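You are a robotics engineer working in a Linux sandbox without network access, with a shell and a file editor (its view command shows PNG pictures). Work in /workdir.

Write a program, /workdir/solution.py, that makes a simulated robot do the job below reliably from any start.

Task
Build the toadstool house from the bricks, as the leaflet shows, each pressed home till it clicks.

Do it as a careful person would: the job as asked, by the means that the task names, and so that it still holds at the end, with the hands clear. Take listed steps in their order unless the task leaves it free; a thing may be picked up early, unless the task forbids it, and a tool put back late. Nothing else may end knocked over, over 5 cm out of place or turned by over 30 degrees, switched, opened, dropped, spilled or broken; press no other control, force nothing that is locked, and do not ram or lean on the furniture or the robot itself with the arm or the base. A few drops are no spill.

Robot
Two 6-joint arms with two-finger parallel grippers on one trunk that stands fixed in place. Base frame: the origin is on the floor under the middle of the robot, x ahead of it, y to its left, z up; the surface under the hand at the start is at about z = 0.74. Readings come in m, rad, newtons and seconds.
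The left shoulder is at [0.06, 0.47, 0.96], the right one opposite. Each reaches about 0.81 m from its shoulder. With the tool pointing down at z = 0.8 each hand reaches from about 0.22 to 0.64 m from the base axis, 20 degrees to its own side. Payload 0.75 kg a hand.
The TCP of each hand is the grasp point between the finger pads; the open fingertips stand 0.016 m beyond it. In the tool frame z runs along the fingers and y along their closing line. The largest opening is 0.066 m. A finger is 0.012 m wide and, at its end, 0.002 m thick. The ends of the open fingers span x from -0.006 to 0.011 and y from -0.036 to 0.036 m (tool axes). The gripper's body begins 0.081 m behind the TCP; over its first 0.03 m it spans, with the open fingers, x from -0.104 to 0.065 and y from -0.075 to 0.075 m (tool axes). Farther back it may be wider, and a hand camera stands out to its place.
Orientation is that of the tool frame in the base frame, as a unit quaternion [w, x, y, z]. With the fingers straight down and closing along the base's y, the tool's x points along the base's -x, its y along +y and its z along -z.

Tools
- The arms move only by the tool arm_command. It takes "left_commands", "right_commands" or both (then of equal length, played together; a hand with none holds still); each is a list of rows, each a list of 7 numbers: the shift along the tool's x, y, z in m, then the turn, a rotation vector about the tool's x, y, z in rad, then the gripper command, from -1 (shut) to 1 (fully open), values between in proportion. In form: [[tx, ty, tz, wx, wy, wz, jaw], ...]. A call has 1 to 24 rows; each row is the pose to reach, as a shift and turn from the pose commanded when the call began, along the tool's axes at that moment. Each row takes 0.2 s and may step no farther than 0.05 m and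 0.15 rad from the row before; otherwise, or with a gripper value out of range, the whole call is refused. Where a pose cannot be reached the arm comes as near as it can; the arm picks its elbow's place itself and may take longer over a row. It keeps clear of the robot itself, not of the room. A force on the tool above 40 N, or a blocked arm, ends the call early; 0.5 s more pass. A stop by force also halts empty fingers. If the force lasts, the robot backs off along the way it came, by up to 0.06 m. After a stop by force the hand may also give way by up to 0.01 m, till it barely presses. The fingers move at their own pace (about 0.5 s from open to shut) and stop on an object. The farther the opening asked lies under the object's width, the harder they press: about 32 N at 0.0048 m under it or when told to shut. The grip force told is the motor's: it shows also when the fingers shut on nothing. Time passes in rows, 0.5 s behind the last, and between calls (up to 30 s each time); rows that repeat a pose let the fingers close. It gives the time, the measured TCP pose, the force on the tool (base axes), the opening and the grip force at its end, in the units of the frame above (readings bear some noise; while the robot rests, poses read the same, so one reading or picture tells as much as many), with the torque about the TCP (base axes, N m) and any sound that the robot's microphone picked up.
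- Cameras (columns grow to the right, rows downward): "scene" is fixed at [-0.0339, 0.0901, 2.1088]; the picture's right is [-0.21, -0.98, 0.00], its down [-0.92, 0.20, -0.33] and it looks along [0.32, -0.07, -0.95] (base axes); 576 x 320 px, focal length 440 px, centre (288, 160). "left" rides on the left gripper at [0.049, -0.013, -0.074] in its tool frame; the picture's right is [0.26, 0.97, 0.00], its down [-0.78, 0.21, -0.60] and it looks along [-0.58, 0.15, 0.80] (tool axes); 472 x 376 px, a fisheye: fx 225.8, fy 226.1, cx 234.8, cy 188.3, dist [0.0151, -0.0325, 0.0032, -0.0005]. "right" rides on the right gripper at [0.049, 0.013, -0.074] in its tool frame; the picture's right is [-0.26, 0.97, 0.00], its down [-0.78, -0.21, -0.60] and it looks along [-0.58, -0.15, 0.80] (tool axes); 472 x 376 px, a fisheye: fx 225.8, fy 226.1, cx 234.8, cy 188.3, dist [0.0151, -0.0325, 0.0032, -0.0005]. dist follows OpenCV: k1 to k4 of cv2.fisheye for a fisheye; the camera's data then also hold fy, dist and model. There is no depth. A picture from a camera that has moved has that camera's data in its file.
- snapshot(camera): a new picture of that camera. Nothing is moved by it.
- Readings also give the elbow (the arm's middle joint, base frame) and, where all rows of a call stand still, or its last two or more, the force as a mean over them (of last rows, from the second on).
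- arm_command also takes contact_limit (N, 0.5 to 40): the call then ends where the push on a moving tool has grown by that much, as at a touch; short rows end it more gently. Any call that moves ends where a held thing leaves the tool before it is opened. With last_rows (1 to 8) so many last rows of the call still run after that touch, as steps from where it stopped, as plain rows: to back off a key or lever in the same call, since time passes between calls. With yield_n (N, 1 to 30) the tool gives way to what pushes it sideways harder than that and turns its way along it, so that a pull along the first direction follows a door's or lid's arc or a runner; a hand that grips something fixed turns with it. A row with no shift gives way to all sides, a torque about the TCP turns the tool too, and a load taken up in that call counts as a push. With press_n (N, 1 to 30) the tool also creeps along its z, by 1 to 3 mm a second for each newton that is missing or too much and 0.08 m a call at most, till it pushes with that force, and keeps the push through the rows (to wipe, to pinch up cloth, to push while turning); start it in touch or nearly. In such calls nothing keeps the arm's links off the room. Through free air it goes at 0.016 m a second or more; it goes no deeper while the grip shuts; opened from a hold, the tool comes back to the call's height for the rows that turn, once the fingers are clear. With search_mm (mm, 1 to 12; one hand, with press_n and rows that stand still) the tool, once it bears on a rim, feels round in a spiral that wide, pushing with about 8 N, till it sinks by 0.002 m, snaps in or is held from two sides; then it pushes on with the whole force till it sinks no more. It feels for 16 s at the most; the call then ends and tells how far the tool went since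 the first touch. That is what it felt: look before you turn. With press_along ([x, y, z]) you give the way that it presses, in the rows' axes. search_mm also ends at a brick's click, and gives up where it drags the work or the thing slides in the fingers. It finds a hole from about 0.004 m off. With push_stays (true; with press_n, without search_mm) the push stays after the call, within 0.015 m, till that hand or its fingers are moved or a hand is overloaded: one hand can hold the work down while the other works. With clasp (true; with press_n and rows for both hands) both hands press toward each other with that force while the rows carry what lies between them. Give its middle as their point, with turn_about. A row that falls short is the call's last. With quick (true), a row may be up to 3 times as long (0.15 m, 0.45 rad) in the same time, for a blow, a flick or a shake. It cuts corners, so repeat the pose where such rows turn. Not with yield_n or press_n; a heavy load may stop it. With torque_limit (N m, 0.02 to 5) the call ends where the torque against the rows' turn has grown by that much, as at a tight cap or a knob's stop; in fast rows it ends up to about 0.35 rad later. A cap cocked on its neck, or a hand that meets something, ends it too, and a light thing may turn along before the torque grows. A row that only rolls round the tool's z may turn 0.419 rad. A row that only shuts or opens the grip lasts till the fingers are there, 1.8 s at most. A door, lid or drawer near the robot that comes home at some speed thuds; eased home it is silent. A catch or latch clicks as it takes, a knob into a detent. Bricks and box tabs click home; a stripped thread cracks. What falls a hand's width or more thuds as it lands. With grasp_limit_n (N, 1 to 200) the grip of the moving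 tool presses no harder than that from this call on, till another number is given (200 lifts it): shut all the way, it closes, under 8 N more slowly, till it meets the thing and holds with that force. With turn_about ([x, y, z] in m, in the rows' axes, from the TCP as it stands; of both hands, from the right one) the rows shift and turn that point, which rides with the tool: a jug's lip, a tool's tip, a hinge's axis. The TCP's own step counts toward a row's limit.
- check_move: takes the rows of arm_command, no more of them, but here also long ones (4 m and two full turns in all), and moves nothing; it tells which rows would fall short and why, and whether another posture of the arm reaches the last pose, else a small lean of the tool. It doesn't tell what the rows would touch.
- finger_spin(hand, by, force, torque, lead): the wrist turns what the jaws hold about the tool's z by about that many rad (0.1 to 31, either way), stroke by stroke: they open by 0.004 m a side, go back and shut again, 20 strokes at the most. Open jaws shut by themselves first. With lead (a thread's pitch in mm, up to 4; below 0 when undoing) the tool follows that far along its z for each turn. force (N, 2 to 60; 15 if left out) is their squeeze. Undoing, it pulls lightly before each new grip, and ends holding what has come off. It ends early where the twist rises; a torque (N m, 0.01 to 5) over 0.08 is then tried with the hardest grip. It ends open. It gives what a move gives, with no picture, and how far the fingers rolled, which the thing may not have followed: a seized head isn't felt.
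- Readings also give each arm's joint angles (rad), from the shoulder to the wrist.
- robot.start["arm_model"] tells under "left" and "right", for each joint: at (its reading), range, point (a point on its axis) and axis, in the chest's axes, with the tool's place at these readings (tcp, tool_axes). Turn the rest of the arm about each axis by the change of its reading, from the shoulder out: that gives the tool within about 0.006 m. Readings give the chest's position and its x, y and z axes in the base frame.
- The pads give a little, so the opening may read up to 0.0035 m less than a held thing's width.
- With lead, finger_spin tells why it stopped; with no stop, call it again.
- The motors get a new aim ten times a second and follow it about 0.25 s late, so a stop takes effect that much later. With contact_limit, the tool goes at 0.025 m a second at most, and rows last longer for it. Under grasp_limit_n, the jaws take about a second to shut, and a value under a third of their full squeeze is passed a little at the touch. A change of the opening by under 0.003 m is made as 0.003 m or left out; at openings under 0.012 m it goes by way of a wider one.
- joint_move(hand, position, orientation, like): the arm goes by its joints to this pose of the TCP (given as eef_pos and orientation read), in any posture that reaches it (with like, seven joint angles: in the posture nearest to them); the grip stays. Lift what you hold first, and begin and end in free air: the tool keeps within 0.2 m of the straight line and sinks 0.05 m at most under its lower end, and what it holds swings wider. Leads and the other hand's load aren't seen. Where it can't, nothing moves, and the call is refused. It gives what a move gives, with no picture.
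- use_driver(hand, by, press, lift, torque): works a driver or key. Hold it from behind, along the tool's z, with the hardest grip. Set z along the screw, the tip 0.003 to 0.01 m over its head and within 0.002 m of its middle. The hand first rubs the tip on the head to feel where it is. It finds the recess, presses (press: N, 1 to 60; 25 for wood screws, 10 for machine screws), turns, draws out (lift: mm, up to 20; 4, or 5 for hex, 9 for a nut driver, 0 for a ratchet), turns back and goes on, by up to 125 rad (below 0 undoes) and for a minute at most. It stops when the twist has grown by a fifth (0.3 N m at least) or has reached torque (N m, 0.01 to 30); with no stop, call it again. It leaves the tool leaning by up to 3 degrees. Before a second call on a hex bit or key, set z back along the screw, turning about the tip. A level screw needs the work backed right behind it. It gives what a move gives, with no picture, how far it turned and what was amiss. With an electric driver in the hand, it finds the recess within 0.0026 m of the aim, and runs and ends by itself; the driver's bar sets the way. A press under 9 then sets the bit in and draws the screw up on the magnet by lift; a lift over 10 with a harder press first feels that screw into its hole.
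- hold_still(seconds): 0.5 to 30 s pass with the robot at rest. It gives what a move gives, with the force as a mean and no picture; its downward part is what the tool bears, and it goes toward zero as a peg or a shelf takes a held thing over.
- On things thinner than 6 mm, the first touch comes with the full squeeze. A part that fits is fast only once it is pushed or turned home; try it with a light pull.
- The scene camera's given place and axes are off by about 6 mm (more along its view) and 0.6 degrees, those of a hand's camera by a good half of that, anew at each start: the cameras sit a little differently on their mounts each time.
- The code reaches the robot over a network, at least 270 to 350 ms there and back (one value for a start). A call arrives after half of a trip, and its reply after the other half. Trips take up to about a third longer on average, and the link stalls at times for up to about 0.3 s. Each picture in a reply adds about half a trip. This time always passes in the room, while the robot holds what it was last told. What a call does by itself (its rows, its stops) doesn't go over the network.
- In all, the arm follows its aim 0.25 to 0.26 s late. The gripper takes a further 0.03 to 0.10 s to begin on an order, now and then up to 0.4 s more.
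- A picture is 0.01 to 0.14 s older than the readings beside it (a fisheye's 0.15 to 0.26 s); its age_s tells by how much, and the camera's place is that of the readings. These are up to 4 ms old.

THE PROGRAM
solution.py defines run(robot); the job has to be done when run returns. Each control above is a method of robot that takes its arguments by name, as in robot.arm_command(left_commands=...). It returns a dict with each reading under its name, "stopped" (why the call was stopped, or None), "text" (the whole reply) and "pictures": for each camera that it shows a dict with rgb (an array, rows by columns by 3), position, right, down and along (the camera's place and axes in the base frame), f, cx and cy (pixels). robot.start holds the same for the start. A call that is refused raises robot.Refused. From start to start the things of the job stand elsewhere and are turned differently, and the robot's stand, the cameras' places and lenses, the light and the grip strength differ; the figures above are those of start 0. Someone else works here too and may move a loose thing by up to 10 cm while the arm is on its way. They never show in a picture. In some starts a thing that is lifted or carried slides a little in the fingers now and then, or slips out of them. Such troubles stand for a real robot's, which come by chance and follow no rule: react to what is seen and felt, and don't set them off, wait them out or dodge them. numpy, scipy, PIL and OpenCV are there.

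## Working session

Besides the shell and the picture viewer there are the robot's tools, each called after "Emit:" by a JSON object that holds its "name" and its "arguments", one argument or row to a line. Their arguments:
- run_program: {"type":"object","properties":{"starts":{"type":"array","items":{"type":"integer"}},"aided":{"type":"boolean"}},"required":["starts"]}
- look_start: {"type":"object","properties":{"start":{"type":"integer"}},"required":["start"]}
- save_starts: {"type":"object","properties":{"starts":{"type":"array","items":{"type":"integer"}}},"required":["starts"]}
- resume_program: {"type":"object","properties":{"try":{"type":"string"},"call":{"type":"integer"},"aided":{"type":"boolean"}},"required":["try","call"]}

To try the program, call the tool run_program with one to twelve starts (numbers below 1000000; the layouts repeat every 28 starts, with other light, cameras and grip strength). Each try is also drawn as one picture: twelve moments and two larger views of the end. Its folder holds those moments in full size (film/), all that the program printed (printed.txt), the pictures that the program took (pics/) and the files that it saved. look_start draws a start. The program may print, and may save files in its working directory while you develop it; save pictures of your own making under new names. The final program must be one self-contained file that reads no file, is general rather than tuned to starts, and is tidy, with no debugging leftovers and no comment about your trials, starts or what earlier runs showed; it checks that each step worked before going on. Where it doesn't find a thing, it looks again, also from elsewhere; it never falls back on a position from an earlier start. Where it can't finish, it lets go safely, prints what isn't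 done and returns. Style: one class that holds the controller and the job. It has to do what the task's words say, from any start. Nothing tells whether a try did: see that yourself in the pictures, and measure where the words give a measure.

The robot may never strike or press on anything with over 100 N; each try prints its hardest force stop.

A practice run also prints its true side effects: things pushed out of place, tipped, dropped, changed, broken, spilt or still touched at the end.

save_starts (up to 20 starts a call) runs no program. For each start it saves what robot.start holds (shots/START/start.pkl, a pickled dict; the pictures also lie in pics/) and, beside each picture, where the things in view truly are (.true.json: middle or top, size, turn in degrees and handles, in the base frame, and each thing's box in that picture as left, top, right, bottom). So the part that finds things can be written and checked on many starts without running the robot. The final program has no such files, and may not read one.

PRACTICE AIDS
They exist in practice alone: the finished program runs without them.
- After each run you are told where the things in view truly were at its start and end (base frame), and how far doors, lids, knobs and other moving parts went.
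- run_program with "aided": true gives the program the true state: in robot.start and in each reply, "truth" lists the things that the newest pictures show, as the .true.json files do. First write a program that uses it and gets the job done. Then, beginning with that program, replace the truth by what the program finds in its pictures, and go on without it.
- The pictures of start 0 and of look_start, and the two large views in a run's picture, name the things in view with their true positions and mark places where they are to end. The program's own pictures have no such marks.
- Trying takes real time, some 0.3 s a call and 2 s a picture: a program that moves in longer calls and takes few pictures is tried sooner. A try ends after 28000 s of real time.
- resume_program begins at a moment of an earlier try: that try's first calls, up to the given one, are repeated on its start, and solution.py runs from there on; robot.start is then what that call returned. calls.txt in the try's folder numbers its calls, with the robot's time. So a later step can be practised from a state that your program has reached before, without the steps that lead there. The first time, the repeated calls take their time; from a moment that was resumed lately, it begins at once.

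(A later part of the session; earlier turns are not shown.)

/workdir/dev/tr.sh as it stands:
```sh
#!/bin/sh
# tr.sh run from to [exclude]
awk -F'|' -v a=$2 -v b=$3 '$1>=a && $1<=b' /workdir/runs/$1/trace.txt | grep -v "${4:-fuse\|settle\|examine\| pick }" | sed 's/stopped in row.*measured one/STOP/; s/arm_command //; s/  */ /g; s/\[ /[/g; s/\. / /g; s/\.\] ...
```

Emit:
{"name": "run_program", "arguments": {
  "starts": [51,52,48,74,80,57,58,59,60,61,62,63]
}}

```text
start 51: the program ran to its end; ended at 970 s after 549 calls; force stops 0; side effects: none; picture: runs/035_start51/film.png
truly, at the start (base frame, m): green base plate middle [0.505, -0.055, 0.745], turned 10.0 degrees; white two-by-two brick middle [0.299, 0.144, 0.752], turned 13.0 degrees; white two-by-two brick middle [0.331, -0.116, 0.752], turned 66.0 degrees; yellow two-by-two brick middle [0.351, 0.089, 0.752], turned -98.0 degrees; yellow two-by-two brick middle [0.309, 0.217, 0.752], turned 14.0 degrees; white two-by-six arch brick middle [0.402, -0.323, 0.752], turned -46.0 degrees; red two-by-four brick middle [0.343, 0.434, 0.752], turned -87.0 degrees; red two-by-four brick middle [0.564, 0.179, 0.752], turned 84.0 degrees; white two-by-two brick middle [0.39, -0.09, 0.752], turned 72.0 degrees; red two-by-two brick middle [0.507, 0.397, 0.752], turned 62.0 degrees; red two-by-two sloped brick middle [0.461, 0.139, 0.752], turned 163.0 degrees; red two-by-two sloped brick middle [0.277, 0.034, 0.752], turned 106.0 degrees; red two-by-two brick middle [0.572, 0.271, 0.752], turned 144.0 degrees; red two-by-two sloped brick middle [0.547, -0.195, 0.752], turned 31.0 degrees; white two-by-two sloped brick middle [0.464, 0.533, 0.752], turned 63.0 degrees; red two-by-four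 building plate middle [0.473, 0.33, 0.745], turned -165.0 degrees
truly, at the end (base frame, m): green base plate middle [0.445, 0.15, 0.745], turned 45.0 degrees; white two-by-two brick middle [0.479, 0.161, 0.758], turned 135.0 degrees; white two-by-two brick middle [0.468, 0.15, 0.835], turned 135.0 degrees; yellow two-by-two brick middle [0.479, 0.161, 0.777], turned -45.0 degrees; yellow two-by-two brick middle [0.433, 0.116, 0.777], turned -45.0 degrees; white two-by-six arch brick middle [0.456, 0.138, 0.796], turned 45.0 degrees; red two-by-four brick middle [0.433, 0.116, 0.816], turned -135.0 degrees; red two-by-four brick middle [0.479, 0.161, 0.816], turned -135.0 degrees; white two-by-two brick middle [0.433, 0.116, 0.758], turned -45.0 degrees; red two-by-two brick middle [0.456, 0.138, 0.854], turned -45.0 degrees; red two-by-two sloped brick middle [0.49, 0.172, 0.835], turned 45.0 degrees; red two-by-two sloped brick middle [0.422, 0.105, 0.835], turned -135.0 degrees; red two-by-two brick middle [0.445, 0.127, 0.835], turned 45.0 degrees; red two-by-two sloped brick middle [0.479, 0.161, 0.854], turned 44.0 degrees; white two-by-two sloped brick middle [0.433, 0.116, 0.854], turned -135.0 degrees; red two-by-four building plate middle [0.456, 0.138, 0.867], turned 45.0 degrees
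The house is built.

start 52: the program ran to its end; ended at 1229 s after 667 calls; force stops 0; side effects: none; picture: runs/035_start52/film.png
truly, at the start (base frame, m): green base plate middle [0.561, 0.038, 0.745], turned -90.0 degrees; white two-by-two brick middle [0.4, -0.076, 0.752], turned -12.0 degrees; white two-by-two brick middle [0.618, -0.068, 0.752], turned 169.0 degrees; yellow two-by-two brick middle [0.468, -0.059, 0.752], turned 86.0 degrees; yellow two-by-two brick middle [0.672, 0.158, 0.752], turned 94.0 degrees; white two-by-six arch brick middle [0.564, -0.187, 0.752], turned 169.0 degrees; red two-by-four brick middle [0.409, 0.222, 0.752], turned -138.0 degrees; red two-by-four brick middle [0.509, -0.281, 0.752], turned 112.0 degrees; white two-by-two brick middle [0.586, -0.306, 0.752], turned -69.0 degrees; red two-by-two brick middle [0.577, 0.392, 0.752], turned -92.0 degrees; red two-by-two sloped brick middle [0.481, 0.198, 0.752], turned 117.0 degrees; red two-by-two sloped brick middle [0.452, 0.02, 0.752], turned -151.0 degrees; red two-by-two brick middle [0.736, 0.328, 0.752], turned 103.0 degrees; red two-by-two sloped brick middle [0.711, -0.135, 0.752], turned -35.0 degrees; white two-by-two sloped brick middle [0.416, 0.093, 0.752], turned -174.0 degrees; red two-by-four building plate middle [0.377, 0.003, 0.745], turned -160.0 degrees
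truly, at the end (base frame, m): green base plate middle [0.486, 0.198, 0.745], turned -121.0 degrees; white two-by-two brick middle [0.516, 0.217, 0.758], turned 149.0 degrees; white two-by-two brick middle [0.483, 0.163, 0.758], turned 149.0 degrees; yellow two-by-two brick middle [0.483, 0.163, 0.777], turned 59.0 degrees; yellow two-by-two brick middle [0.516, 0.217, 0.777], turned 149.0 degrees; white two-by-six arch brick middle [0.5, 0.19, 0.796], turned -121.0 degrees; red two-by-four brick middle [0.516, 0.218, 0.816], turned -121.0 degrees; red two-by-four brick middle [0.483, 0.163, 0.816], turned -121.0 degrees; white two-by-two brick middle [0.508, 0.204, 0.835], turned -121.0 degrees; red two-by-two brick middle [0.491, 0.176, 0.835], turned 149.0 degrees; red two-by-two sloped brick middle [0.475, 0.149, 0.835], turned -121.0 degrees; red two-by-two brick middle [0.5, 0.19, 0.854], turned -31.0 degrees; white two-by-two sloped brick middle [0.483, 0.163, 0.854], turned -121.0 degrees; red two-by-four building plate middle [0.5, 0.19, 0.867], turned 59.0 degrees; orange round brick middle [0.484, 0.256, 0.758], turned -121.0 degrees; blue round brick middle [0.434, 0.174, 0.758], turned -31.0 degrees
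The house is built.

start 48: the program ran to its end; ended at 1283 s after 780 calls; force stops 0; side effects: none; picture: runs/035_start48/film.png
truly, at the start (base frame, m): green base plate middle [0.396, 0.281, 0.745], turned -108.0 degrees; white two-by-two brick middle [0.465, 0.029, 0.752], turned -79.0 degrees; white two-by-two brick middle [0.383, -0.072, 0.752], turned -105.0 degrees; yellow two-by-two brick middle [0.477, -0.187, 0.752], turned 145.0 degrees; yellow two-by-two brick middle [0.345, 0.122, 0.752], turned -60.0 degrees; white two-by-six arch brick middle [0.59, -0.211, 0.752], turned -113.0 degrees; red two-by-four brick middle [0.558, 0.07, 0.752], turned -170.0 degrees; red two-by-four brick middle [0.64, -0.315, 0.752], turned 120.0 degrees; white two-by-two brick middle [0.43, -0.321, 0.752], turned 87.0 degrees; red two-by-two brick middle [0.539, 0.325, 0.752], turned 63.0 degrees; red two-by-two sloped brick middle [0.378, -0.003, 0.752], turned 10.0 degrees; red two-by-two sloped brick middle [0.345, -0.286, 0.752], turned 103.0 degrees; red two-by-two brick middle [0.364, 0.447, 0.752], turned 10.0 degrees; red two-by-two sloped brick middle [0.532, -0.112, 0.752], turned -82.0 degrees; white two-by-two sloped brick middle [0.271, 0.418, 0.752], turned 111.0 degrees; red two-by-four building plate middle [0.448, 0.429, 0.745], turned -23.0 degrees
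truly, at the end (base frame, m): green base plate middle [0.39, 0.292, 0.745], turned -107.0 degrees; white two-by-two brick middle [0.415, 0.318, 0.758], turned 73.0 degrees; white two-by-two brick middle [0.396, 0.257, 0.758], turned -107.0 degrees; yellow two-by-two brick middle [0.396, 0.257, 0.777], turned 163.0 degrees; yellow two-by-two brick middle [0.415, 0.318, 0.777], turned 73.0 degrees; white two-by-six arch brick middle [0.405, 0.287, 0.796], turned -107.0 degrees; red two-by-four brick middle [0.415, 0.318, 0.816], turned -107.0 degrees; red two-by-four brick middle [0.396, 0.257, 0.816], turned -107.0 degrees; white two-by-two brick middle [0.41, 0.303, 0.835], turned -17.0 degrees; red two-by-two brick middle [0.401, 0.272, 0.835], turned -107.0 degrees; red two-by-two sloped brick middle [0.42, 0.333, 0.835], turned 73.0 degrees; red two-by-two sloped brick middle [0.415, 0.318, 0.854], turned 73.0 degrees; red two-by-two brick middle [0.405, 0.287, 0.854], turned -107.0 degrees; red two-by-two sloped brick middle [0.391, 0.242, 0.835], turned -107.0 degrees; white two-by-two sloped brick middle [0.396, 0.257, 0.854], turned -107.0 degrees; red two-by-four building plate middle [0.405, 0.287, 0.867], turned -107.0 degrees
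With 0 of 17 bricks built in: the brick doesn't go onto its studs
The house is built.

start 74: the program ran to its end; ended at 1677 s after 916 calls; force stops 0; side effects: none; picture: runs/035_start74/film.png
truly, at the start (base frame, m): green base plate middle [0.629, -0.137, 0.745], turned -86.0 degrees; white two-by-two brick middle [0.469, 0.195, 0.752], turned -88.0 degrees; white two-by-two brick middle [0.532, 0.013, 0.752], turned 134.0 degrees; yellow two-by-two brick middle [0.36, 0.1, 0.752], turned 13.0 degrees; yellow two-by-two brick middle [0.477, 0.29, 0.752], turned 112.0 degrees; white two-by-six arch brick middle [0.446, -0.124, 0.752], turned 76.0 degrees; red two-by-four brick middle [0.416, 0.026, 0.752], turned -55.0 degrees; red two-by-four brick middle [0.601, 0.024, 0.752], turned -98.0 degrees; white two-by-two brick middle [0.434, -0.228, 0.752], turned 19.0 degrees; red two-by-two brick middle [0.561, 0.229, 0.752], turned 162.0 degrees; red two-by-two sloped brick middle [0.537, 0.147, 0.752], turned 100.0 degrees; red two-by-two sloped brick middle [0.374, -0.128, 0.752], turned 142.0 degrees; red two-by-two brick middle [0.41, 0.473, 0.752], turned -63.0 degrees; red two-by-two sloped brick middle [0.53, -0.064, 0.752], turned 73.0 degrees; white two-by-two sloped brick middle [0.655, 0.296, 0.752], turned 30.0 degrees; red two-by-four building plate middle [0.63, 0.134, 0.745], turned 92.0 degrees
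truly, at the end (base frame, m): green base plate middle [0.459, -0.173, 0.745], turned -75.0 degrees; yellow two-by-two brick middle [0.467, -0.137, 0.777], turned 15.0 degrees; white two-by-six arch brick middle [0.475, -0.168, 0.797], turned -75.0 degrees; red two-by-four brick middle [0.467, -0.137, 0.816], turned -75.0 degrees; red two-by-four brick middle [0.484, -0.199, 0.816], turned 105.0 degrees; white two-by-two brick middle [0.466, -0.137, 0.758], turned 105.0 degrees; red two-by-two sloped brick middle [0.467, -0.137, 0.854], turned 105.0 degrees; red two-by-two sloped brick middle [0.463, -0.122, 0.835], turned 105.0 degrees; red two-by-two sloped brick middle [0.488, -0.215, 0.835], turned -75.0 degrees; white two-by-two sloped brick middle [0.484, -0.199, 0.854], turned -75.0 degrees; red two-by-four building plate middle [0.475, -0.168, 0.867], turned -75.0 degrees; orange round brick middle [0.416, -0.135, 0.758], turned -75.0 degrees; blue round brick middle [0.441, -0.227, 0.758], turned 105.0 degrees
With 16 of 17 bricks built in: the brick isn't seen in the fingers
With 16 of 17 bricks built in: the brick isn't seen in the fingers
The house is built.

start 80: the program ran to its end; ended at 1498 s after 819 calls; force stops 0; side effects: none; picture: runs/035_start80/film.png
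truly, at the start (base frame, m): green base plate middle [0.561, 0.038, 0.745], turned -90.0 degrees; white two-by-two brick middle [0.4, -0.076, 0.752], turned -12.0 degrees; white two-by-two brick middle [0.618, -0.068, 0.752], turned 169.0 degrees; yellow two-by-two brick middle [0.468, -0.059, 0.752], turned 86.0 degrees; yellow two-by-two brick middle [0.672, 0.158, 0.752], turned 94.0 degrees; white two-by-six arch brick middle [0.564, -0.187, 0.752], turned 169.0 degrees; red two-by-four brick middle [0.409, 0.222, 0.752], turned -138.0 degrees; red two-by-four brick middle [0.509, -0.281, 0.752], turned 112.0 degrees; white two-by-two brick middle [0.586, -0.306, 0.752], turned -69.0 degrees; red two-by-two brick middle [0.577, 0.392, 0.752], turned -92.0 degrees; red two-by-two sloped brick middle [0.481, 0.198, 0.752], turned 117.0 degrees; red two-by-two sloped brick middle [0.452, 0.02, 0.752], turned -151.0 degrees; red two-by-two brick middle [0.736, 0.328, 0.752], turned 103.0 degrees; red two-by-two sloped brick middle [0.711, -0.135, 0.752], turned -35.0 degrees; white two-by-two sloped brick middle [0.416, 0.093, 0.752], turned -174.0 degrees; red two-by-four building plate middle [0.377, 0.003, 0.745], turned -160.0 degrees
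truly, at the end (base frame, m): green base plate middle [0.546, 0.159, 0.745], turned -132.0 degrees; white two-by-two brick middle [0.579, 0.172, 0.758], turned 138.0 degrees; white two-by-two brick middle [0.536, 0.124, 0.758], turned 138.0 degrees; yellow two-by-two brick middle [0.536, 0.124, 0.777], turned 48.0 degrees; yellow two-by-two brick middle [0.579, 0.172, 0.777], turned 138.0 degrees; white two-by-six arch brick middle [0.457, 0.047, 0.752], turned -47.0 degrees; red two-by-four brick middle [0.616, 0.318, 0.752], turned -46.0 degrees; red two-by-four brick middle [0.509, -0.281, 0.752], turned 112.0 degrees; white two-by-two brick middle [0.586, -0.306, 0.752], turned -69.0 degrees; red two-by-two brick middle [0.577, 0.392, 0.752], turned -92.0 degrees; red two-by-two sloped brick middle [0.4, 0.31, 0.752], turned -177.0 degrees; red two-by-two sloped brick middle [0.531, 0.334, 0.752], turned -167.0 degrees; red two-by-two brick middle [0.736, 0.328, 0.752], turned 103.0 degrees; red two-by-two sloped brick middle [0.711, -0.135, 0.752], turned -35.0 degrees; white two-by-two sloped brick middle [0.4, 0.396, 0.752], turned -11.0 degrees; red two-by-four building plate middle [0.377, 0.003, 0.745], turned -160.0 degrees
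With 2 of 17 bricks built in: the fingers don't get round the brick
With 4 of 17 bricks built in: the house isn't where it was
With 4 of 17 bricks built in: the base plate can't be brought within reach
With 4 of 17 bricks built in: the yellow 2x2 can't be reached
With 4 of 17 bricks built in: the base plate can't be brought within reach
With 4 of 17 bricks built in: the base plate can't be brought within reach
With 4 of 17 bricks built in: the base plate can't be brought within reach
Not built in: white arch, red 2x4, red 2x4, white 2x2, red 2x2, red slope, red slope, red 2x2, red slope, white slope, red flat, orange round, blue round

start 57: the program ran to its end; ended at 1270 s after 710 calls; force stops 0; side effects: none; picture: runs/035_start57/film.png
truly, at the start (base frame, m): green base plate middle [0.379, -0.072, 0.745], turned -12.0 degrees; white two-by-two brick middle [0.449, -0.164, 0.752], turned -88.0 degrees; white two-by-two brick middle [0.359, -0.245, 0.752], turned 95.0 degrees; yellow two-by-two brick middle [0.62, 0.0, 0.752], turned -127.0 degrees; yellow two-by-two brick middle [0.443, 0.255, 0.752], turned -120.0 degrees; white two-by-six arch brick middle [0.504, -0.349, 0.752], turned -120.0 degrees; red two-by-four brick middle [0.459, 0.319, 0.752], turned 20.0 degrees; red two-by-four brick middle [0.58, -0.25, 0.752], turned 29.0 degrees; white two-by-two brick middle [0.525, -0.12, 0.752], turned -172.0 degrees; red two-by-two brick middle [0.484, 0.043, 0.752], turned -113.0 degrees; red two-by-two sloped brick middle [0.409, 0.092, 0.752], turned -48.0 degrees; red two-by-two sloped brick middle [0.349, -0.337, 0.752], turned -132.0 degrees; red two-by-two brick middle [0.285, 0.183, 0.752], turned 176.0 degrees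; red two-by-two sloped brick middle [0.411, -0.245, 0.752], turned -78.0 degrees; white two-by-two sloped brick middle [0.541, 0.201, 0.752], turned -4.0 degrees; red two-by-four building plate middle [0.351, 0.325, 0.745], turned -105.0 degrees
truly, at the end (base frame, m): green base plate middle [0.403, -0.071, 0.745], turned -15.0 degrees; white two-by-two brick middle [0.377, -0.048, 0.758], turned -15.0 degrees; white two-by-two brick middle [0.392, -0.052, 0.835], turned -105.0 degrees; yellow two-by-two brick middle [0.377, -0.048, 0.777], turned -105.0 degrees; yellow two-by-two brick middle [0.438, -0.064, 0.777], turned 165.0 degrees; white two-by-six arch brick middle [0.408, -0.056, 0.797], turned 165.0 degrees; red two-by-four brick middle [0.438, -0.064, 0.816], turned 165.0 degrees; red two-by-four brick middle [0.377, -0.048, 0.816], turned 165.0 degrees; white two-by-two brick middle [0.438, -0.064, 0.758], turned 165.0 degrees; red two-by-two brick middle [0.423, -0.06, 0.835], turned 165.0 degrees; red two-by-two sloped brick middle [0.377, -0.048, 0.854], turned 165.0 degrees; red two-by-two sloped brick middle [0.454, -0.068, 0.835], turned -15.0 degrees; red two-by-two brick middle [0.408, -0.056, 0.854], turned 165.0 degrees; red two-by-two sloped brick middle [0.361, -0.044, 0.835], turned 165.0 degrees; white two-by-two sloped brick middle [0.438, -0.064, 0.854], turned -15.0 degrees; red two-by-four building plate middle [0.408, -0.056, 0.867], turned 165.0 degrees
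The house is built.

start 58: the program ran to its end; ended at 1238 s after 725 calls; force stops 1, the hardest at 40 N; side effects: none; picture: runs/035_start58/film.png
truly, at the start (base frame, m): green base plate middle [0.427, -0.008, 0.745], turned -73.0 degrees; white two-by-two brick middle [0.599, 0.01, 0.752], turned -72.0 degrees; white two-by-two brick middle [0.431, -0.138, 0.752], turned 30.0 degrees; yellow two-by-two brick middle [0.32, 0.037, 0.752], turned 34.0 degrees; yellow two-by-two brick middle [0.665, 0.267, 0.752], turned 70.0 degrees; white two-by-six arch brick middle [0.537, -0.213, 0.752], turned -127.0 degrees; red two-by-four brick middle [0.433, 0.16, 0.752], turned 17.0 degrees; red two-by-four brick middle [0.391, -0.298, 0.752], turned 62.0 degrees; white two-by-two brick middle [0.294, -0.018, 0.752], turned 100.0 degrees; red two-by-two brick middle [0.348, 0.251, 0.752], turned 144.0 degrees; red two-by-two sloped brick middle [0.449, 0.316, 0.752], turned -8.0 degrees; red two-by-two sloped brick middle [0.333, -0.134, 0.752], turned -135.0 degrees; red two-by-two brick middle [0.349, 0.134, 0.752], turned -41.0 degrees; red two-by-two sloped brick middle [0.616, -0.323, 0.752], turned -6.0 degrees; white two-by-two sloped brick middle [0.316, 0.419, 0.752], turned -29.0 degrees; red two-by-four building plate middle [0.304, 0.347, 0.745], turned -40.0 degrees
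truly, at the end (base frame, m): green base plate middle [0.447, 0.097, 0.745], turned -105.0 degrees; white two-by-two brick middle [0.454, 0.062, 0.758], turned 75.0 degrees; white two-by-two brick middle [0.466, 0.109, 0.835], turned 165.0 degrees; yellow two-by-two brick middle [0.47, 0.124, 0.777], turned 165.0 degrees; yellow two-by-two brick middle [0.454, 0.062, 0.777], turned -15.0 degrees; white two-by-six arch brick middle [0.462, 0.093, 0.796], turned -105.0 degrees; red two-by-four brick middle [0.47, 0.124, 0.816], turned 75.0 degrees; red two-by-four brick middle [0.454, 0.062, 0.816], turned 75.0 degrees; white two-by-two brick middle [0.47, 0.124, 0.758], turned -105.0 degrees; red two-by-two brick middle [0.462, 0.093, 0.854], turned 75.0 degrees; red two-by-two sloped brick middle [0.474, 0.14, 0.835], turned 75.0 degrees; red two-by-two sloped brick middle [0.45, 0.047, 0.835], turned -105.0 degrees; red two-by-two brick middle [0.458, 0.078, 0.835], turned -15.0 degrees; red two-by-two sloped brick middle [0.47, 0.124, 0.854], turned 75.0 degrees; white two-by-two sloped brick middle [0.454, 0.062, 0.854], turned -105.0 degrees; red two-by-four building plate middle [0.462, 0.093, 0.867], turned -105.0 degrees
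While pressing: the left arm was stopped: stopped in row 3 (left hand): the force on the tool passed its limit at 40 N (the readings are from after the stop); the commanded pose is now the measured one
The house is built.

start 59: the program ran to its end; ended at 1192 s after 673 calls; force stops 0; side effects: none; picture: runs/035_start59/film.png
truly, at the start (base frame, m): green base plate middle [0.503, 0.017, 0.745], turned -43.0 degrees; white two-by-two brick middle [0.284, 0.059, 0.752], turned -91.0 degrees; white two-by-two brick middle [0.29, -0.045, 0.752], turned -79.0 degrees; yellow two-by-two brick middle [0.504, -0.291, 0.752], turned 36.0 degrees; yellow two-by-two brick middle [0.478, 0.292, 0.752], turned 124.0 degrees; white two-by-six arch brick middle [0.412, -0.224, 0.752], turned 133.0 degrees; red two-by-four brick middle [0.356, 0.345, 0.752], turned 110.0 degrees; red two-by-four brick middle [0.519, -0.156, 0.752], turned -148.0 degrees; white two-by-two brick middle [0.425, -0.14, 0.752], turned -132.0 degrees; red two-by-two brick middle [0.466, 0.172, 0.752], turned -107.0 degrees; red two-by-two sloped brick middle [0.296, 0.171, 0.752], turned 168.0 degrees; red two-by-two sloped brick middle [0.335, -0.309, 0.752], turned 95.0 degrees; red two-by-two brick middle [0.537, 0.356, 0.752], turned 161.0 degrees; red two-by-two sloped brick middle [0.366, -0.075, 0.752], turned -107.0 degrees; white two-by-two sloped brick middle [0.455, 0.357, 0.752], turned -118.0 degrees; red two-by-four building plate middle [0.373, 0.114, 0.745], turned 155.0 degrees
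truly, at the end (base frame, m): green base plate middle [0.461, 0.186, 0.745], turned -78.0 degrees; white two-by-two brick middle [0.47, 0.22, 0.758], turned 102.0 degrees; white two-by-two brick middle [0.483, 0.157, 0.758], turned -168.0 degrees; yellow two-by-two brick middle [0.483, 0.157, 0.777], turned 12.0 degrees; yellow two-by-two brick middle [0.47, 0.22, 0.777], turned -78.0 degrees; white two-by-six arch brick middle [0.477, 0.189, 0.797], turned -78.0 degrees; red two-by-four brick middle [0.47, 0.22, 0.816], turned -78.0 degrees; red two-by-four brick middle [0.483, 0.157, 0.816], turned -78.0 degrees; white two-by-two brick middle [0.474, 0.204, 0.835], turned 12.0 degrees; red two-by-two brick middle [0.48, 0.173, 0.835], turned -168.0 degrees; red two-by-two sloped brick middle [0.467, 0.236, 0.835], turned 102.0 degrees; red two-by-two sloped brick middle [0.47, 0.22, 0.854], turned 102.0 degrees; red two-by-two brick middle [0.477, 0.189, 0.854], turned 102.0 degrees; red two-by-two sloped brick middle [0.486, 0.142, 0.835], turned -78.0 degrees; white two-by-two sloped brick middle [0.483, 0.157, 0.854], turned -79.0 degrees; red two-by-four building plate middle [0.477, 0.189, 0.867], turned 102.0 degrees
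The house is built.

start 60: the program ran to its end; ended at 996 s after 584 calls; force stops 0; side effects: none; picture: runs/035_start60/film.png
truly, at the start (base frame, m): green base plate middle [0.529, 0.09, 0.745], turned -86.0 degrees; white two-by-two brick middle [0.383, 0.012, 0.752], turned -136.0 degrees; white two-by-two brick middle [0.623, 0.094, 0.752], turned -107.0 degrees; yellow two-by-two brick middle [0.33, 0.11, 0.752], turned -173.0 degrees; yellow two-by-two brick middle [0.533, 0.318, 0.752], turned 142.0 degrees; white two-by-six arch brick middle [0.554, -0.047, 0.752], turned 15.0 degrees; red two-by-four brick middle [0.514, 0.556, 0.752], turned 90.0 degrees; red two-by-four brick middle [0.421, 0.121, 0.752], turned 128.0 degrees; white two-by-two brick middle [0.391, -0.099, 0.752], turned 16.0 degrees; red two-by-two brick middle [0.345, 0.329, 0.752], turned -30.0 degrees; red two-by-two sloped brick middle [0.499, 0.475, 0.752], turned -18.0 degrees; red two-by-two sloped brick middle [0.445, -0.144, 0.752], turned 105.0 degrees; red two-by-two brick middle [0.445, 0.318, 0.752], turned 105.0 degrees; red two-by-two sloped brick middle [0.378, -0.159, 0.752], turned 105.0 degrees; white two-by-two sloped brick middle [0.51, 0.419, 0.752], turned 114.0 degrees; red two-by-four building plate middle [0.488, 0.242, 0.745], turned -50.0 degrees
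truly, at the end (base frame, m): green base plate middle [0.41, 0.138, 0.745], turned -105.0 degrees; white two-by-two brick middle [0.434, 0.165, 0.758], turned -15.0 degrees; white two-by-two brick middle [0.417, 0.103, 0.758], turned 165.0 degrees; yellow two-by-two brick middle [0.433, 0.165, 0.777], turned -15.0 degrees; yellow two-by-two brick middle [0.417, 0.103, 0.777], turned 75.0 degrees; white two-by-six arch brick middle [0.425, 0.134, 0.796], turned 75.0 degrees; red two-by-four brick middle [0.417, 0.103, 0.816], turned -105.0 degrees; red two-by-four brick middle [0.434, 0.165, 0.816], turned -105.0 degrees; white two-by-two brick middle [0.429, 0.15, 0.835], turned 165.0 degrees; red two-by-two brick middle [0.425, 0.134, 0.854], turned -105.0 degrees; red two-by-two sloped brick middle [0.438, 0.18, 0.835], turned 75.0 degrees; red two-by-two sloped brick middle [0.434, 0.165, 0.854], turned 75.0 degrees; red two-by-two brick middle [0.421, 0.119, 0.835], turned -15.0 degrees; red two-by-two sloped brick middle [0.413, 0.088, 0.835], turned -105.0 degrees; white two-by-two sloped brick middle [0.417, 0.103, 0.854], turned -105.0 degrees; red two-by-four building plate middle [0.425, 0.134, 0.867], turned -105.0 degrees
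The house is built.

start 61: the program ran to its end; ended at 1040 s after 566 calls; force stops 0; side effects: none; picture: runs/035_start61/film.png
truly, at the start (base frame, m): green base plate middle [0.414, 0.056, 0.745], turned 41.0 degrees; white two-by-two brick middle [0.582, -0.02, 0.752], turned -149.0 degrees; white two-by-two brick middle [0.335, -0.27, 0.752], turned -53.0 degrees; yellow two-by-two brick middle [0.332, -0.113, 0.752], turned -6.0 degrees; yellow two-by-two brick middle [0.557, 0.415, 0.752], turned -90.0 degrees; white two-by-six arch brick middle [0.45, -0.19, 0.752], turned -141.0 degrees; red two-by-four brick middle [0.53, 0.303, 0.752], turned -36.0 degrees; red two-by-four brick middle [0.578, 0.047, 0.752], turned 5.0 degrees; white two-by-two brick middle [0.452, -0.334, 0.752], turned -38.0 degrees; red two-by-two brick middle [0.286, 0.243, 0.752], turned -166.0 degrees; red two-by-two sloped brick middle [0.327, 0.398, 0.752], turned -125.0 degrees; red two-by-two sloped brick middle [0.377, -0.367, 0.752], turned 114.0 degrees; red two-by-two brick middle [0.348, 0.222, 0.752], turned -78.0 degrees; red two-by-two sloped brick middle [0.453, -0.27, 0.752], turned -72.0 degrees; white two-by-two sloped brick middle [0.555, 0.127, 0.752], turned 140.0 degrees; red two-by-four building plate middle [0.432, 0.184, 0.745], turned 69.0 degrees
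truly, at the end (base frame, m): green base plate middle [0.408, 0.069, 0.745], turned 39.0 degrees; white two-by-two brick middle [0.443, 0.076, 0.758], turned 39.0 degrees; white two-by-two brick middle [0.393, 0.036, 0.758], turned -51.0 degrees; yellow two-by-two brick middle [0.393, 0.036, 0.777], turned -51.0 degrees; yellow two-by-two brick middle [0.443, 0.076, 0.777], turned -51.0 degrees; white two-by-six arch brick middle [0.418, 0.056, 0.797], turned -141.0 degrees; red two-by-four brick middle [0.443, 0.076, 0.816], turned 39.0 degrees; red two-by-four brick middle [0.393, 0.036, 0.816], turned -141.0 degrees; white two-by-two brick middle [0.43, 0.066, 0.835], turned 129.0 degrees; red two-by-two brick middle [0.418, 0.056, 0.854], turned 129.0 degrees; red two-by-two sloped brick middle [0.455, 0.087, 0.835], turned 39.0 degrees; red two-by-two sloped brick middle [0.443, 0.077, 0.854], turned 39.0 degrees; red two-by-two brick middle [0.405, 0.046, 0.835], turned -141.0 degrees; red two-by-two sloped brick middle [0.38, 0.026, 0.835], turned -141.0 degrees; white two-by-two sloped brick middle [0.393, 0.036, 0.854], turned -141.0 degrees; red two-by-four building plate middle [0.418, 0.056, 0.867], turned 39.0 degrees
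The house is built.

start 62: the program ran to its end; ended at 1149 s after 648 calls; force stops 0; side effects: none; picture: runs/035_start62/film.png
truly, at the start (base frame, m): green base plate middle [0.534, 0.014, 0.745], turned 88.0 degrees; white two-by-two brick middle [0.49, -0.203, 0.752], turned -15.0 degrees; white two-by-two brick middle [0.303, -0.057, 0.752], turned 74.0 degrees; yellow two-by-two brick middle [0.564, -0.297, 0.752], turned 178.0 degrees; yellow two-by-two brick middle [0.344, 0.361, 0.752], turned 135.0 degrees; white two-by-six arch brick middle [0.618, -0.178, 0.752], turned 159.0 degrees; red two-by-four brick middle [0.437, 0.04, 0.752], turned -104.0 degrees; red two-by-four brick middle [0.367, -0.213, 0.752], turned -127.0 degrees; white two-by-two brick middle [0.289, -0.159, 0.752], turned 165.0 degrees; red two-by-two brick middle [0.46, 0.144, 0.752], turned -17.0 degrees; red two-by-two sloped brick middle [0.439, 0.353, 0.752], turned 81.0 degrees; red two-by-two sloped brick middle [0.324, 0.021, 0.752], turned 146.0 degrees; red two-by-two brick middle [0.585, 0.338, 0.752], turned 34.0 degrees; red two-by-two sloped brick middle [0.622, -0.346, 0.752], turned 18.0 degrees; white two-by-two sloped brick middle [0.444, 0.237, 0.752], turned 85.0 degrees; red two-by-four building plate middle [0.577, 0.181, 0.745], turned 175.0 degrees
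truly, at the end (base frame, m): green base plate middle [0.393, 0.125, 0.745], turned 57.0 degrees; white two-by-two brick middle [0.415, 0.13, 0.835], turned 57.0 degrees; white two-by-two brick middle [0.424, 0.143, 0.758], turned -123.0 degrees; yellow two-by-two brick middle [0.39, 0.089, 0.777], turned 147.0 degrees; yellow two-by-two brick middle [0.424, 0.143, 0.777], turned -123.0 degrees; white two-by-six arch brick middle [0.407, 0.116, 0.796], turned 57.0 degrees; red two-by-four brick middle [0.424, 0.143, 0.816], turned 57.0 degrees; red two-by-four brick middle [0.389, 0.09, 0.816], turned -123.0 degrees; white two-by-two brick middle [0.39, 0.089, 0.758], turned 57.0 degrees; red two-by-two brick middle [0.398, 0.103, 0.835], turned -33.0 degrees; red two-by-two sloped brick middle [0.433, 0.157, 0.835], turned 57.0 degrees; red two-by-two sloped brick middle [0.381, 0.076, 0.835], turned -123.0 degrees; red two-by-two brick middle [0.407, 0.117, 0.854], turned -33.0 degrees; red two-by-two sloped brick middle [0.424, 0.143, 0.854], turned 57.0 degrees; white two-by-two sloped brick middle [0.389, 0.09, 0.854], turned -123.0 degrees; red two-by-four building plate middle [0.407, 0.117, 0.867], turned 57.0 degrees
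The house is built.

start 63: the program ran to its end; ended at 1097 s after 626 calls; force stops 0; side effects: none; picture: runs/035_start63/film.png
truly, at the start (base frame, m): green base plate middle [0.463, 0.066, 0.745], turned -90.0 degrees; white two-by-two brick middle [0.35, 0.072, 0.752], turned -69.0 degrees; white two-by-two brick middle [0.642, -0.13, 0.752], turned -122.0 degrees; yellow two-by-two brick middle [0.307, -0.024, 0.752], turned -67.0 degrees; yellow two-by-two brick middle [0.568, 0.049, 0.752], turned 140.0 degrees; white two-by-six arch brick middle [0.375, -0.132, 0.752], turned 102.0 degrees; red two-by-four brick middle [0.504, 0.235, 0.752], turned 64.0 degrees; red two-by-four brick middle [0.584, 0.166, 0.752], turned 102.0 degrees; white two-by-two brick middle [0.464, -0.327, 0.752], turned -8.0 degrees; red two-by-two brick middle [0.451, 0.318, 0.752], turned -11.0 degrees; red two-by-two sloped brick middle [0.352, 0.14, 0.752], turned 62.0 degrees; red two-by-two sloped brick middle [0.507, -0.176, 0.752], turned -168.0 degrees; red two-by-two brick middle [0.333, 0.319, 0.752], turned -47.0 degrees; red two-by-two sloped brick middle [0.616, -0.03, 0.752], turned 177.0 degrees; white two-by-two sloped brick middle [0.416, 0.174, 0.752], turned -30.0 degrees; red two-by-four building plate middle [0.6, 0.269, 0.745], turned 170.0 degrees
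truly, at the end (base frame, m): green base plate middle [0.461, 0.119, 0.745], turned -103.0 degrees; white two-by-two brick middle [0.483, 0.147, 0.758], turned 77.0 degrees; white two-by-two brick middle [0.469, 0.084, 0.758], turned 77.0 degrees; yellow two-by-two brick middle [0.483, 0.147, 0.777], turned -13.0 degrees; yellow two-by-two brick middle [0.469, 0.084, 0.777], turned 77.0 degrees; white two-by-six arch brick middle [0.476, 0.116, 0.796], turned 77.0 degrees; red two-by-four brick middle [0.483, 0.147, 0.816], turned -103.0 degrees; red two-by-four brick middle [0.469, 0.084, 0.816], turned 77.0 degrees; white two-by-two brick middle [0.48, 0.131, 0.835], turned -103.0 degrees; red two-by-two brick middle [0.472, 0.1, 0.835], turned -103.0 degrees; red two-by-two sloped brick middle [0.487, 0.162, 0.835], turned 77.0 degrees; red two-by-two sloped brick middle [0.483, 0.147, 0.854], turned 77.0 degrees; red two-by-two brick middle [0.476, 0.116, 0.854], turned -103.0 degrees; red two-by-two sloped brick middle [0.465, 0.069, 0.835], turned -103.0 degrees; white two-by-two sloped brick middle [0.469, 0.084, 0.854], turned -103.0 degrees; red two-by-four building plate middle [0.476, 0.116, 0.867], turned -103.0 degrees
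The house is built.
```

```bash
cd /workdir; cat /tmp/p2.out | grep -v " ok " ; grep -c " ok " /tmp/p2.out; awk '{print $1}' /tmp/p2.out | sort | uniq -c | tr '\n' ' '; grep -n "STEP\|MISHAP\|SITE\|BRING\|DRAG\|after\|LIFTED\|STUD OFF" runs/035_start80/trace.txt | cut -d: -f2- | cut -c1-150 | head -70
```

```text
24 1 the red slope can't be reached left [500. 340.] r 0.46 relay/drag/slide [12, 0, 1] skew 1 0.30 t 18
18 4 the brick can't be fetched right [ 480. -160.] r 0.52 relay/drag/slide [8, 21, 1] skew 0 0.18 t 26
24 4 the red slope can't be reached left [500. 180.] r 0.53 relay/drag/slide [8, 0, 1] skew 1 0.11 t 4
24 6 the blue round can't be reached left [480. 320.] r 0.45 relay/drag/slide [11, 0, 1] skew 2 0.29 t 12
18 9 the blue round can't be reached right [ 480. -160.] r 0.52 relay/drag/slide [16, 1, 1] skew 1 0.16 t 22
24 9 the orange round can't be reached left [560. 280.] r 0.53 relay/drag/slide [12, 0, 1] skew 2 0.26 t 25
18 10 the brick can't be fetched right [ 500. -180.] r 0.53 relay/drag/slide [26, 1, 1] skew 0 0.15 t 25
24 11 the red slope can't be reached left [560. 300.] r 0.53 relay/drag/slide [12, 0, 1] skew 2 0.26 t 32
24 12 the red slope can't be reached left [560. 320.] r 0.52 relay/drag/slide [10, 0, 1] skew 1 0.26 t 10
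51
     12 18      12 19      12 24      12 26      12 8 10| STEP 1 white 2x2 11.0 clicks 0 
42| SITE left [561.6  44.2 740. ] [ 0.   0.  90.8] [500. 200. 740.] [  -0.    -0.  -121.5] 15.9 False
42| BRING red slope [479.2 204.3] left 0.0 0.0 [396. 316.] 0.12
62| after [-1.6 -1.7  0.   0.   0.   2.2]
62| BRING white 2x2 [400.7 -72.9] left 0.38 0.0 [528. 352.] 0.71
97| STEP 2 white 2x2 181.1 clicks 1 
97| BRING white 2x2 [620.3 -61.6] right 0.68 0.9 [372. 148.] 2.07
137| STEP 3 yellow 2x2 253.1 clicks 2 
137| BRING yellow 2x2 [671.  167.6] left 0.54 0.0 [600. 328.] 0.69
142| MISHAP the fingers don't get round the brick 
146| BRING yellow 2x2 [671.9 167.1] left 0.54 0.0 [600. 328.] 0.69
183| STEP 4 yellow 2x2 326.0 clicks 3 
183| BRING yellow 2x2 [469.7 -54.5] left 0.54 0.0 [600. 328.] 0.8
217| STEP 5 white arch 388.6 clicks 4 
217| BRING red 2x4 [465.7 269.9] left 0.85 1.4 [612. 328.] 2.5
229| BRING white arch [ 567.4 -181.9] right 0.0 0.0 [432. -68.] 2.8
241| BRING white arch [431.1 -69.1] left 0.54 0.0 [516. 328.] 1.65
263| MISHAP the house isn't where it was 
394| SITE left [544.1 164.4 740. ] [  -0.    -0.  -131.4] [460. 220. 740.] [  -0.   -0. -122.] 11.7 False
394| BRING yellow 2x2 [539.1 124.1] drag
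394| BRING white slope [420.9  96.7] left 0.2 0.0 [396. 400.] 0.28
408| SITE left [544.1 164.4 740. ] [  -0.    -0.  -131.4] [460. 200. 740.] [  -0.   -0. -124.] 11.6 False
408| BRING yellow 2x2 [539.1 124.1] drag
408| BRING red slope [451.4  24.3] left 0.0 0.0 [528. 340.] 0.43
423| SITE left [544.2 164.3 740. ] [  -0.    -0.  -131.4] [460. 200. 740.] [  -0.   -0. -124.] 10.6 False
423| BRING yellow 2x2 [539.1 124.1] drag
423| BRING orange round [542.9 277.6] left 0.0 0.0 [516. 400.] 0.43
435| SITE left [544.2 164.3 740. ] [  -0.    -0.  -131.4] [480. 220. 740.] [  -0.    -0.  -120.8] 10.3 False
435| BRING yellow 2x2 [539.1 124.1] drag
435| BRING white arch [384.8  97.4] left 0.0 0.0 [384. 100.] 0.34
446| SITE left [544.1 164.3 740. ] [  -0.    -0.  -131.4] [480. 220. 740.] [  -0.    -0.  -120.8] 10.3 False
446| BRING yellow 2x2 [539.1 124.1] drag
446| BRING white arch [384.9  99.9] left 0.0 0.0 [384. 100.] 0.34
457| SITE left [544.1 164.4 740. ] [  -0.    -0.  -131.4] [480. 220. 740.] [  -0.    -0.  -120.8] 10.3 False
457| BRING yellow 2x2 [539.1 124.1] drag
457| BRING white arch [383.8 100.1] left 0.0 0.0 [384. 100.] 0.34
468| SITE left [544.1 164.4 740. ] [  -0.    -0.  -131.4] [480. 220. 740.] [  -0.    -0.  -120.8] 10.3 False
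468| BRING yellow 2x2 [539.  124.1] drag
468| BRING white arch [383.  100.6] left 0.0 0.0 [384. 100.] 0.34
479| SITE left [544.1 164.4 740. ] [  -0.    -0.  -131.4] [480. 220. 740.] [  -0.    -0.  -120.8] 10.3 False
479| BRING yellow 2x2 [539.  124.1] drag
479| BRING white arch [384.4  99.7] left 0.0 0.0 [384. 100.] 0.34
490| MISHAP the base plate can't be brought within reach 
496| SITE left [544.1 164.4 740. ] [  -0.    -0.  -131.4] [480. 220. 740.] [  -0.    -0.  -120.8] 10.3 False
496| BRING yellow 2x2 [539.  124.2] drag
496| BRING white arch [384.5 100.7] left 0.0 0.0 [384. 100.] 0.34
507| SITE left [544.  164.4 740. ] [  -0.    -0.  -131.4] [480. 220. 740.] [  -0.    -0.  -120.8] 10.3 False
507| BRING yellow 2x2 [539.  124.2] drag
507| BRING white arch [383.7  98.7] left 0.0 0.0 [384. 100.] 0.34
518| SITE left [544.  164.4 740. ] [  -0.    -0.  -131.4] [480. 220. 740.] [  -0.    -0.  -120.8] 10.3 False
518| BRING yellow 2x2 [539.  124.2] drag
518| BRING white arch [383.5  99.7] left 0.0 0.0 [384. 100.] 0.34
529| SITE left [544.  164.4 740. ] [  -0.    -0.  -131.4] [480. 220. 740.] [  -0.    -0.  -120.8] 10.3 False
529| BRING yellow 2x2 [539.  124.2] drag
529| BRING white arch [384.8  99.2] left 0.0 0.0 [384. 100.] 0.34
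540| SITE left [544.  164.4 740. ] [  -0.    -0.  -131.4] [480. 220. 740.] [  -0.    -0.  -120.8] 10.3 False
540| BRING yellow 2x2 [539.  124.2] drag
540| BRING white arch [383.2  99.9] left 0.0 0.0 [384. 100.] 0.34
542| SITE left [544.  164.4 740. ] [  -0.    -0.  -131.4] [440. 200. 740.] [  -0.    -0.  -125.4] 10.1 False
542| BRING yellow 2x2 [539.  124.2] drag
542| MISHAP the yellow 2x2 can't be reached 
548| SITE left [544.  164.4 740. ] [  -0.    -0.  -131.4] [480. 220. 740.] [  -0.    -0.  -120.8] 10.3 False
548| BRING yellow 2x2 [538.9 124.2] drag
548| BRING white arch [383.5 100. ] left 0.0 0.0 [384. 100.] 0.34
559| SITE left [544.  164.4 740. ] [  -0.    -0.  -131.4] [480. 220. 740.] [  -0.    -0.  -120.8] 10.3 False
559| BRING yellow 2x2 [538.9 124.2] drag
559| BRING white arch [383.6  99.4] left 0.0 0.0 [384. 100.] 0.34
570| SITE left [544.  164.4 740. ] [  -0.    -0.  -131.4] [480. 220. 740.] [  -0.    -0.  -120.8] 10.3 False
570| BRING yellow 2x2 [538.9 124.2] drag
570| BRING white arch [383.9 100.1] left 0.0 0.0 [384. 100.] 0.34
```

```bash
cd /workdir; python dev/tries.py bad 035 | cut -c1-150 | grep -v "^\(5[1279]\|6[0-3]\) "; W=150 dev/tr.sh 035_start74 760 916 'fuse\|settle\|examine\| pick \|press' | grep -A60 "STEP 17" | cut -c1-150
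```

```text
48 111 1 white 2x2 0 n 3 [0.2 0.2] -> [-0.2 -0.7 -0.3  0.1  0.1] [10, 14, 23] [4.5, 4.3, 4.0] None 
48 124 1 white 2x2 1 n 8 [0.  0.4] -> [-0.8 -1.2 -0.4 -0.   0.1] [11, 16, 23] [4.1, 4.1, 3.8] None 
48 134 1 white 2x2 2 n 5 [-0.2  0.4] -> [-0.1  0.5  0.3 -0.1 -0. ] [11, 15, 19] [4.2, 3.8, 3.4] None 
48 146 1 white 2x2 3 n 7 [-0.3  0.2] -> [-0.6 -1.2 -0.4  0.3 -0.1] [10, 16, 19] [4.1, 3.9, 3.7] None 
48 156 1 white 2x2 4 n 5 [-0.2  0.1] -> [ 0.8  0.7  0.1 -0.1  0.1] [12, 17, 21] [4.0, 4.0, 3.7] None 
48 164 1 white 2x2 5 n 3 [-0.2  0.3] -> [-1.2 -0.6 -0.2  0.4  0.3] [12, 17, 21] [3.8, 3.7, 3.6] None 
48 181 1 white 2x2 6 n 11 [ 0.9 -0. ] -> [-0.3 -1.  -0.3  0.2 -0.1] [9, 16, 20] [3.8, 3.8, 3.7] None 
48 187 1 white 2x2 7 n 1 [ 0.1 -0.1] -> [-0.2  1.4  0.3  0.1  0.2] [12, 15, 21] [3.8, 3.8, 3.6] None 
48 200 1 white 2x2 8 n 8 [-0.4 -0.1] -> [ 0.3 -2.5 -0.7  0.4 -0.1] [12, 19, 23] [4.0, 3.8, 3.8] None 
48 207 1 white 2x2 9 n 2 [0.4 0.1] -> [ 1.6  0.2  0.2  0.1 -0.2] [10, 14, 20] [4.0, 3.9, 3.8] None 
48 215 1 white 2x2 10 n 3 [-0.   0.1] -> [-1.6 -0.5  0.1  0.9  0.1] [12, 15, 21] [4.3, 4.3, 3.8] None 
48 226 1 white 2x2 11 n 6 [-0.1  0. ] -> [-0.4 -0.8  0.2  0.7 -0.3] [10, 16, 21] [3.7, 3.7, 3.6] None 
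48 292 2 white 2x2 0 n 2 [ 0.1 -0.4] -> [-0.9 -0.1  0.1  0.2 -0.1] [8, 14, 20] [3.8, 3.7, 3.5] None 
48 474 7 red 2x4 0 n 6 [-0.5 -0.2] -> [-0.4  0.9  0.4  0.5  0. ] [11, 15, 21] [4.0, 3.8, 3.5] None 
48 548 9 red 2x2 0 n 7 [-0.5 -0.3] -> [-0.1  0.8  0.6 -0.  -0.1] [10, 16, 17] [3.7, 3.7, 2.8] None 
48 611 11 red slope 0 n 2 [-0.2 -0.3] -> [-0.4  1.7  0.5  0.  -0.5] [11, 15, 21] [3.5, 3.4, 3.3] None 
58 111 1 white 2x2 0 n 7 [-0.6 -0.1] -> [ 0.3 -0.6 -1.   0.5  0.1] [15, 18, 20] [3.6, 3.5, 3.4] None 
58 125 1 white 2x2 1 n 2 [0.2 0.1] -> [-0.3  0.   0.1  0.2  0. ] [15, 19, 23] [3.4, 3.3, 3.3] None 
58 134 1 white 2x2 2 n 4 [-0.1 -0.2] -> [ 0.2  0.8 -0.3  0.3  0.3] [15, 18, 26] [3.2, 3.3, 3.1] None 
58 144 1 white 2x2 3 n 5 [-0.4  0.1] -> [-0.7 -1.3 -1.   0.7  0.2] [12, 21, 24] [3.8, 3.7, 3.6] None 
58 242 4 yellow 2x2 0 n 8 [-0.3 -0.2] -> [-0.3  0.1  0.4 -0.1  0.1] [19, 18, 22] [3.7, 3.5, 3.3] None 
58 250 4 yellow 2x2 1 n 3 [-0.1  0.1] -> [-0.3 -0.2  0.4 -0.1 -0.2] [18, 19, 22] [3.5, 3.4, 3.5] None 
58 262 4 yellow 2x2 2 n 7 [ 0.1 -0.3] -> [-0.2  0.7  0.7 -0.2 -0.1] [13, 20, 24] [3.6, 3.4, 3.2] None 
58 274 4 yellow 2x2 3 n 7 [-0.1 -0.4] -> [-0.3 -0.7  0.2 -0.3  0.2] [14, 19, 23] [3.4, 3.4, 3.2] None 
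58 421 8 white 2x2 0 n 2 [0.1 0.3] -> [-0.6 -0.1  0.1  0.3  0.1] [11, 15, 24] [4.2, 4.1, 3.4] None 
58 512 11 red slope 0 n 5 [-0.4 -0.1] -> [-0.   0.1 -1.8  1.2  0.1] [15, 17, 28, 31, 7] [1.5, -0.2, -0.3, -0.7, -0.2] 6 STOP
58 538 12 red 2x2 0 n 4 [ 0.1 -0.5] -> [-0.5 -0.3 -0.7  0.1 -0.2] [15, 18, 19] [3.8, 3.7, 3.5] None 
74 329 4 yellow 2x2 0 n 11 [-0.6 -0.9] -> [-0.9  1.   0.4  0.6 -0. ] [14, 17, 22] [4.5, 4.4, 4.4] None 
74 392 5 white arch T n 2 [-0.1  0.5] -> [ 0.7  0.2 -0.3  0.   0.3] [8, 20, 25, 29, 29, 35] [1.0, 0.7, 0.6, 0.6, 0.8, 0.7] None 
74 428 6 red 2x4 0 n 3 [-0.2  0.1] -> [ 0.2 -0.8 -0.3 -0.   0. ] [13, 17, 26] [3.9, 3.9, 3.8] None 
74 626 12 red 2x2 0 n 2 [0.3 0. ] -> [-0.3  0.7  0.1  0.  -0. ] [9, 16, 21] [5.0, 5.0, 4.8] None 
74 742 15 red flat 0 n 2 [0.1 0.4] -> [-0.1  0.5  0.4  0.2  0.1] [11, 17, 19] [3.9, 3.5, 3.0] None 
74 789 16 orange round 0 n 7 [0.1 0.1] -> [-0.2  0.4  0.7  0.4  0.3] [11, 9, 20, 23] [2.8, 0.3, -0.1, -0.1] None 
74 899 17 blue round T n 3 [ 0.3 -0.1] -> [-0.1 -1.7 -0.3 -0.1 -0.1] [4, 12, 17, 24, 29, 31, 33, 33] [-0.8, -1.1, -1.2, -1.3, -1.4, -1.4, -1.3, -1.4] 
[(0.3, 68, 66), (0.5, 75, 62), (0.7, 51, 37), (0.9, 28, 15), (1.2, 20, 7), (1.6, 17, 1), (9, 7, 0)]
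first try ok 0.77 settles [ 0 19 63 46 32 21 20 21 17  8  6 13] stops 1 thumbs 5 thumb clicks 3
815| STEP 17 blue round 1489.6 clicks 16 
815| BRING blue round [338 473.1] left 0.0 0.0 [336 -8] 0.34
822| gripped 30.099999999999998
825| put [0.2 -1 -0.3 -0.1 -0.2 0.1]
834| gripped 30.200000000000003
838| held [1.1 0 -1.7 -0 -0 -0 ] match 0.32 0.39 0.32 tilted by [1 -0.1 -0.3 -0.1 -0.4 -0 ]
840| held [0.4 -0 -0.7 -0 -0 -0 ] match 0.28 0.34 0.37 tilted by [0.1 -0.1 -0.1 -0.2 -0 0.2]
840| MISHAP the brick isn't seen in the fingers 
844| put [1.2 -0 1.1 0 -0.3 0.1]
855| gripped 30.200000000000003
859| held [0.9 -0.5 -0 0 -0 0.1] match 0.28 0.29 0.36 tilted by [-4.4 0.3 1.7 0.6 0.3 0 ]
859| MISHAP the brick isn't seen in the fingers 
863| put [0.2 0.4 0.5 -0.1 -0.3 0.2]
874| gripped 30.200000000000003
878| held [1.2 0.2 -2.5 -0.7 -0.2 0.2] match 0.28 0.30 0.41 tilted by [0 0 0 0 0 0]
880| held [-0 -0 -0 -0 0 0] match 0.36 0.37 0.37 tilted by [-0.5 -0.2 0.2 -0.7 -0.3 0.1]
884| TRY 7 [0.8 5.9 25.1 -3.2 -3.1 -0.2] [-2.9, -3.6, 9.9]
886| ** None click
891| seat [-0 0 0 0 0 0] match 0.40 col 1.00 n 93
898| THUMB blue round [-2.1 2.1 23.4] 2.36 0.0201
899| TRY 7 [-1.3 -17 -7.6 -3.2 -0.5 -0.9] [-1.1, -1.5, 3.2]
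907| thumbed True -1.2441826466370598
910| seat [-0 -0 -0.2 0 -0 0 ] match 0.42 col 1.00 n 69
910| FINAL 17 
```

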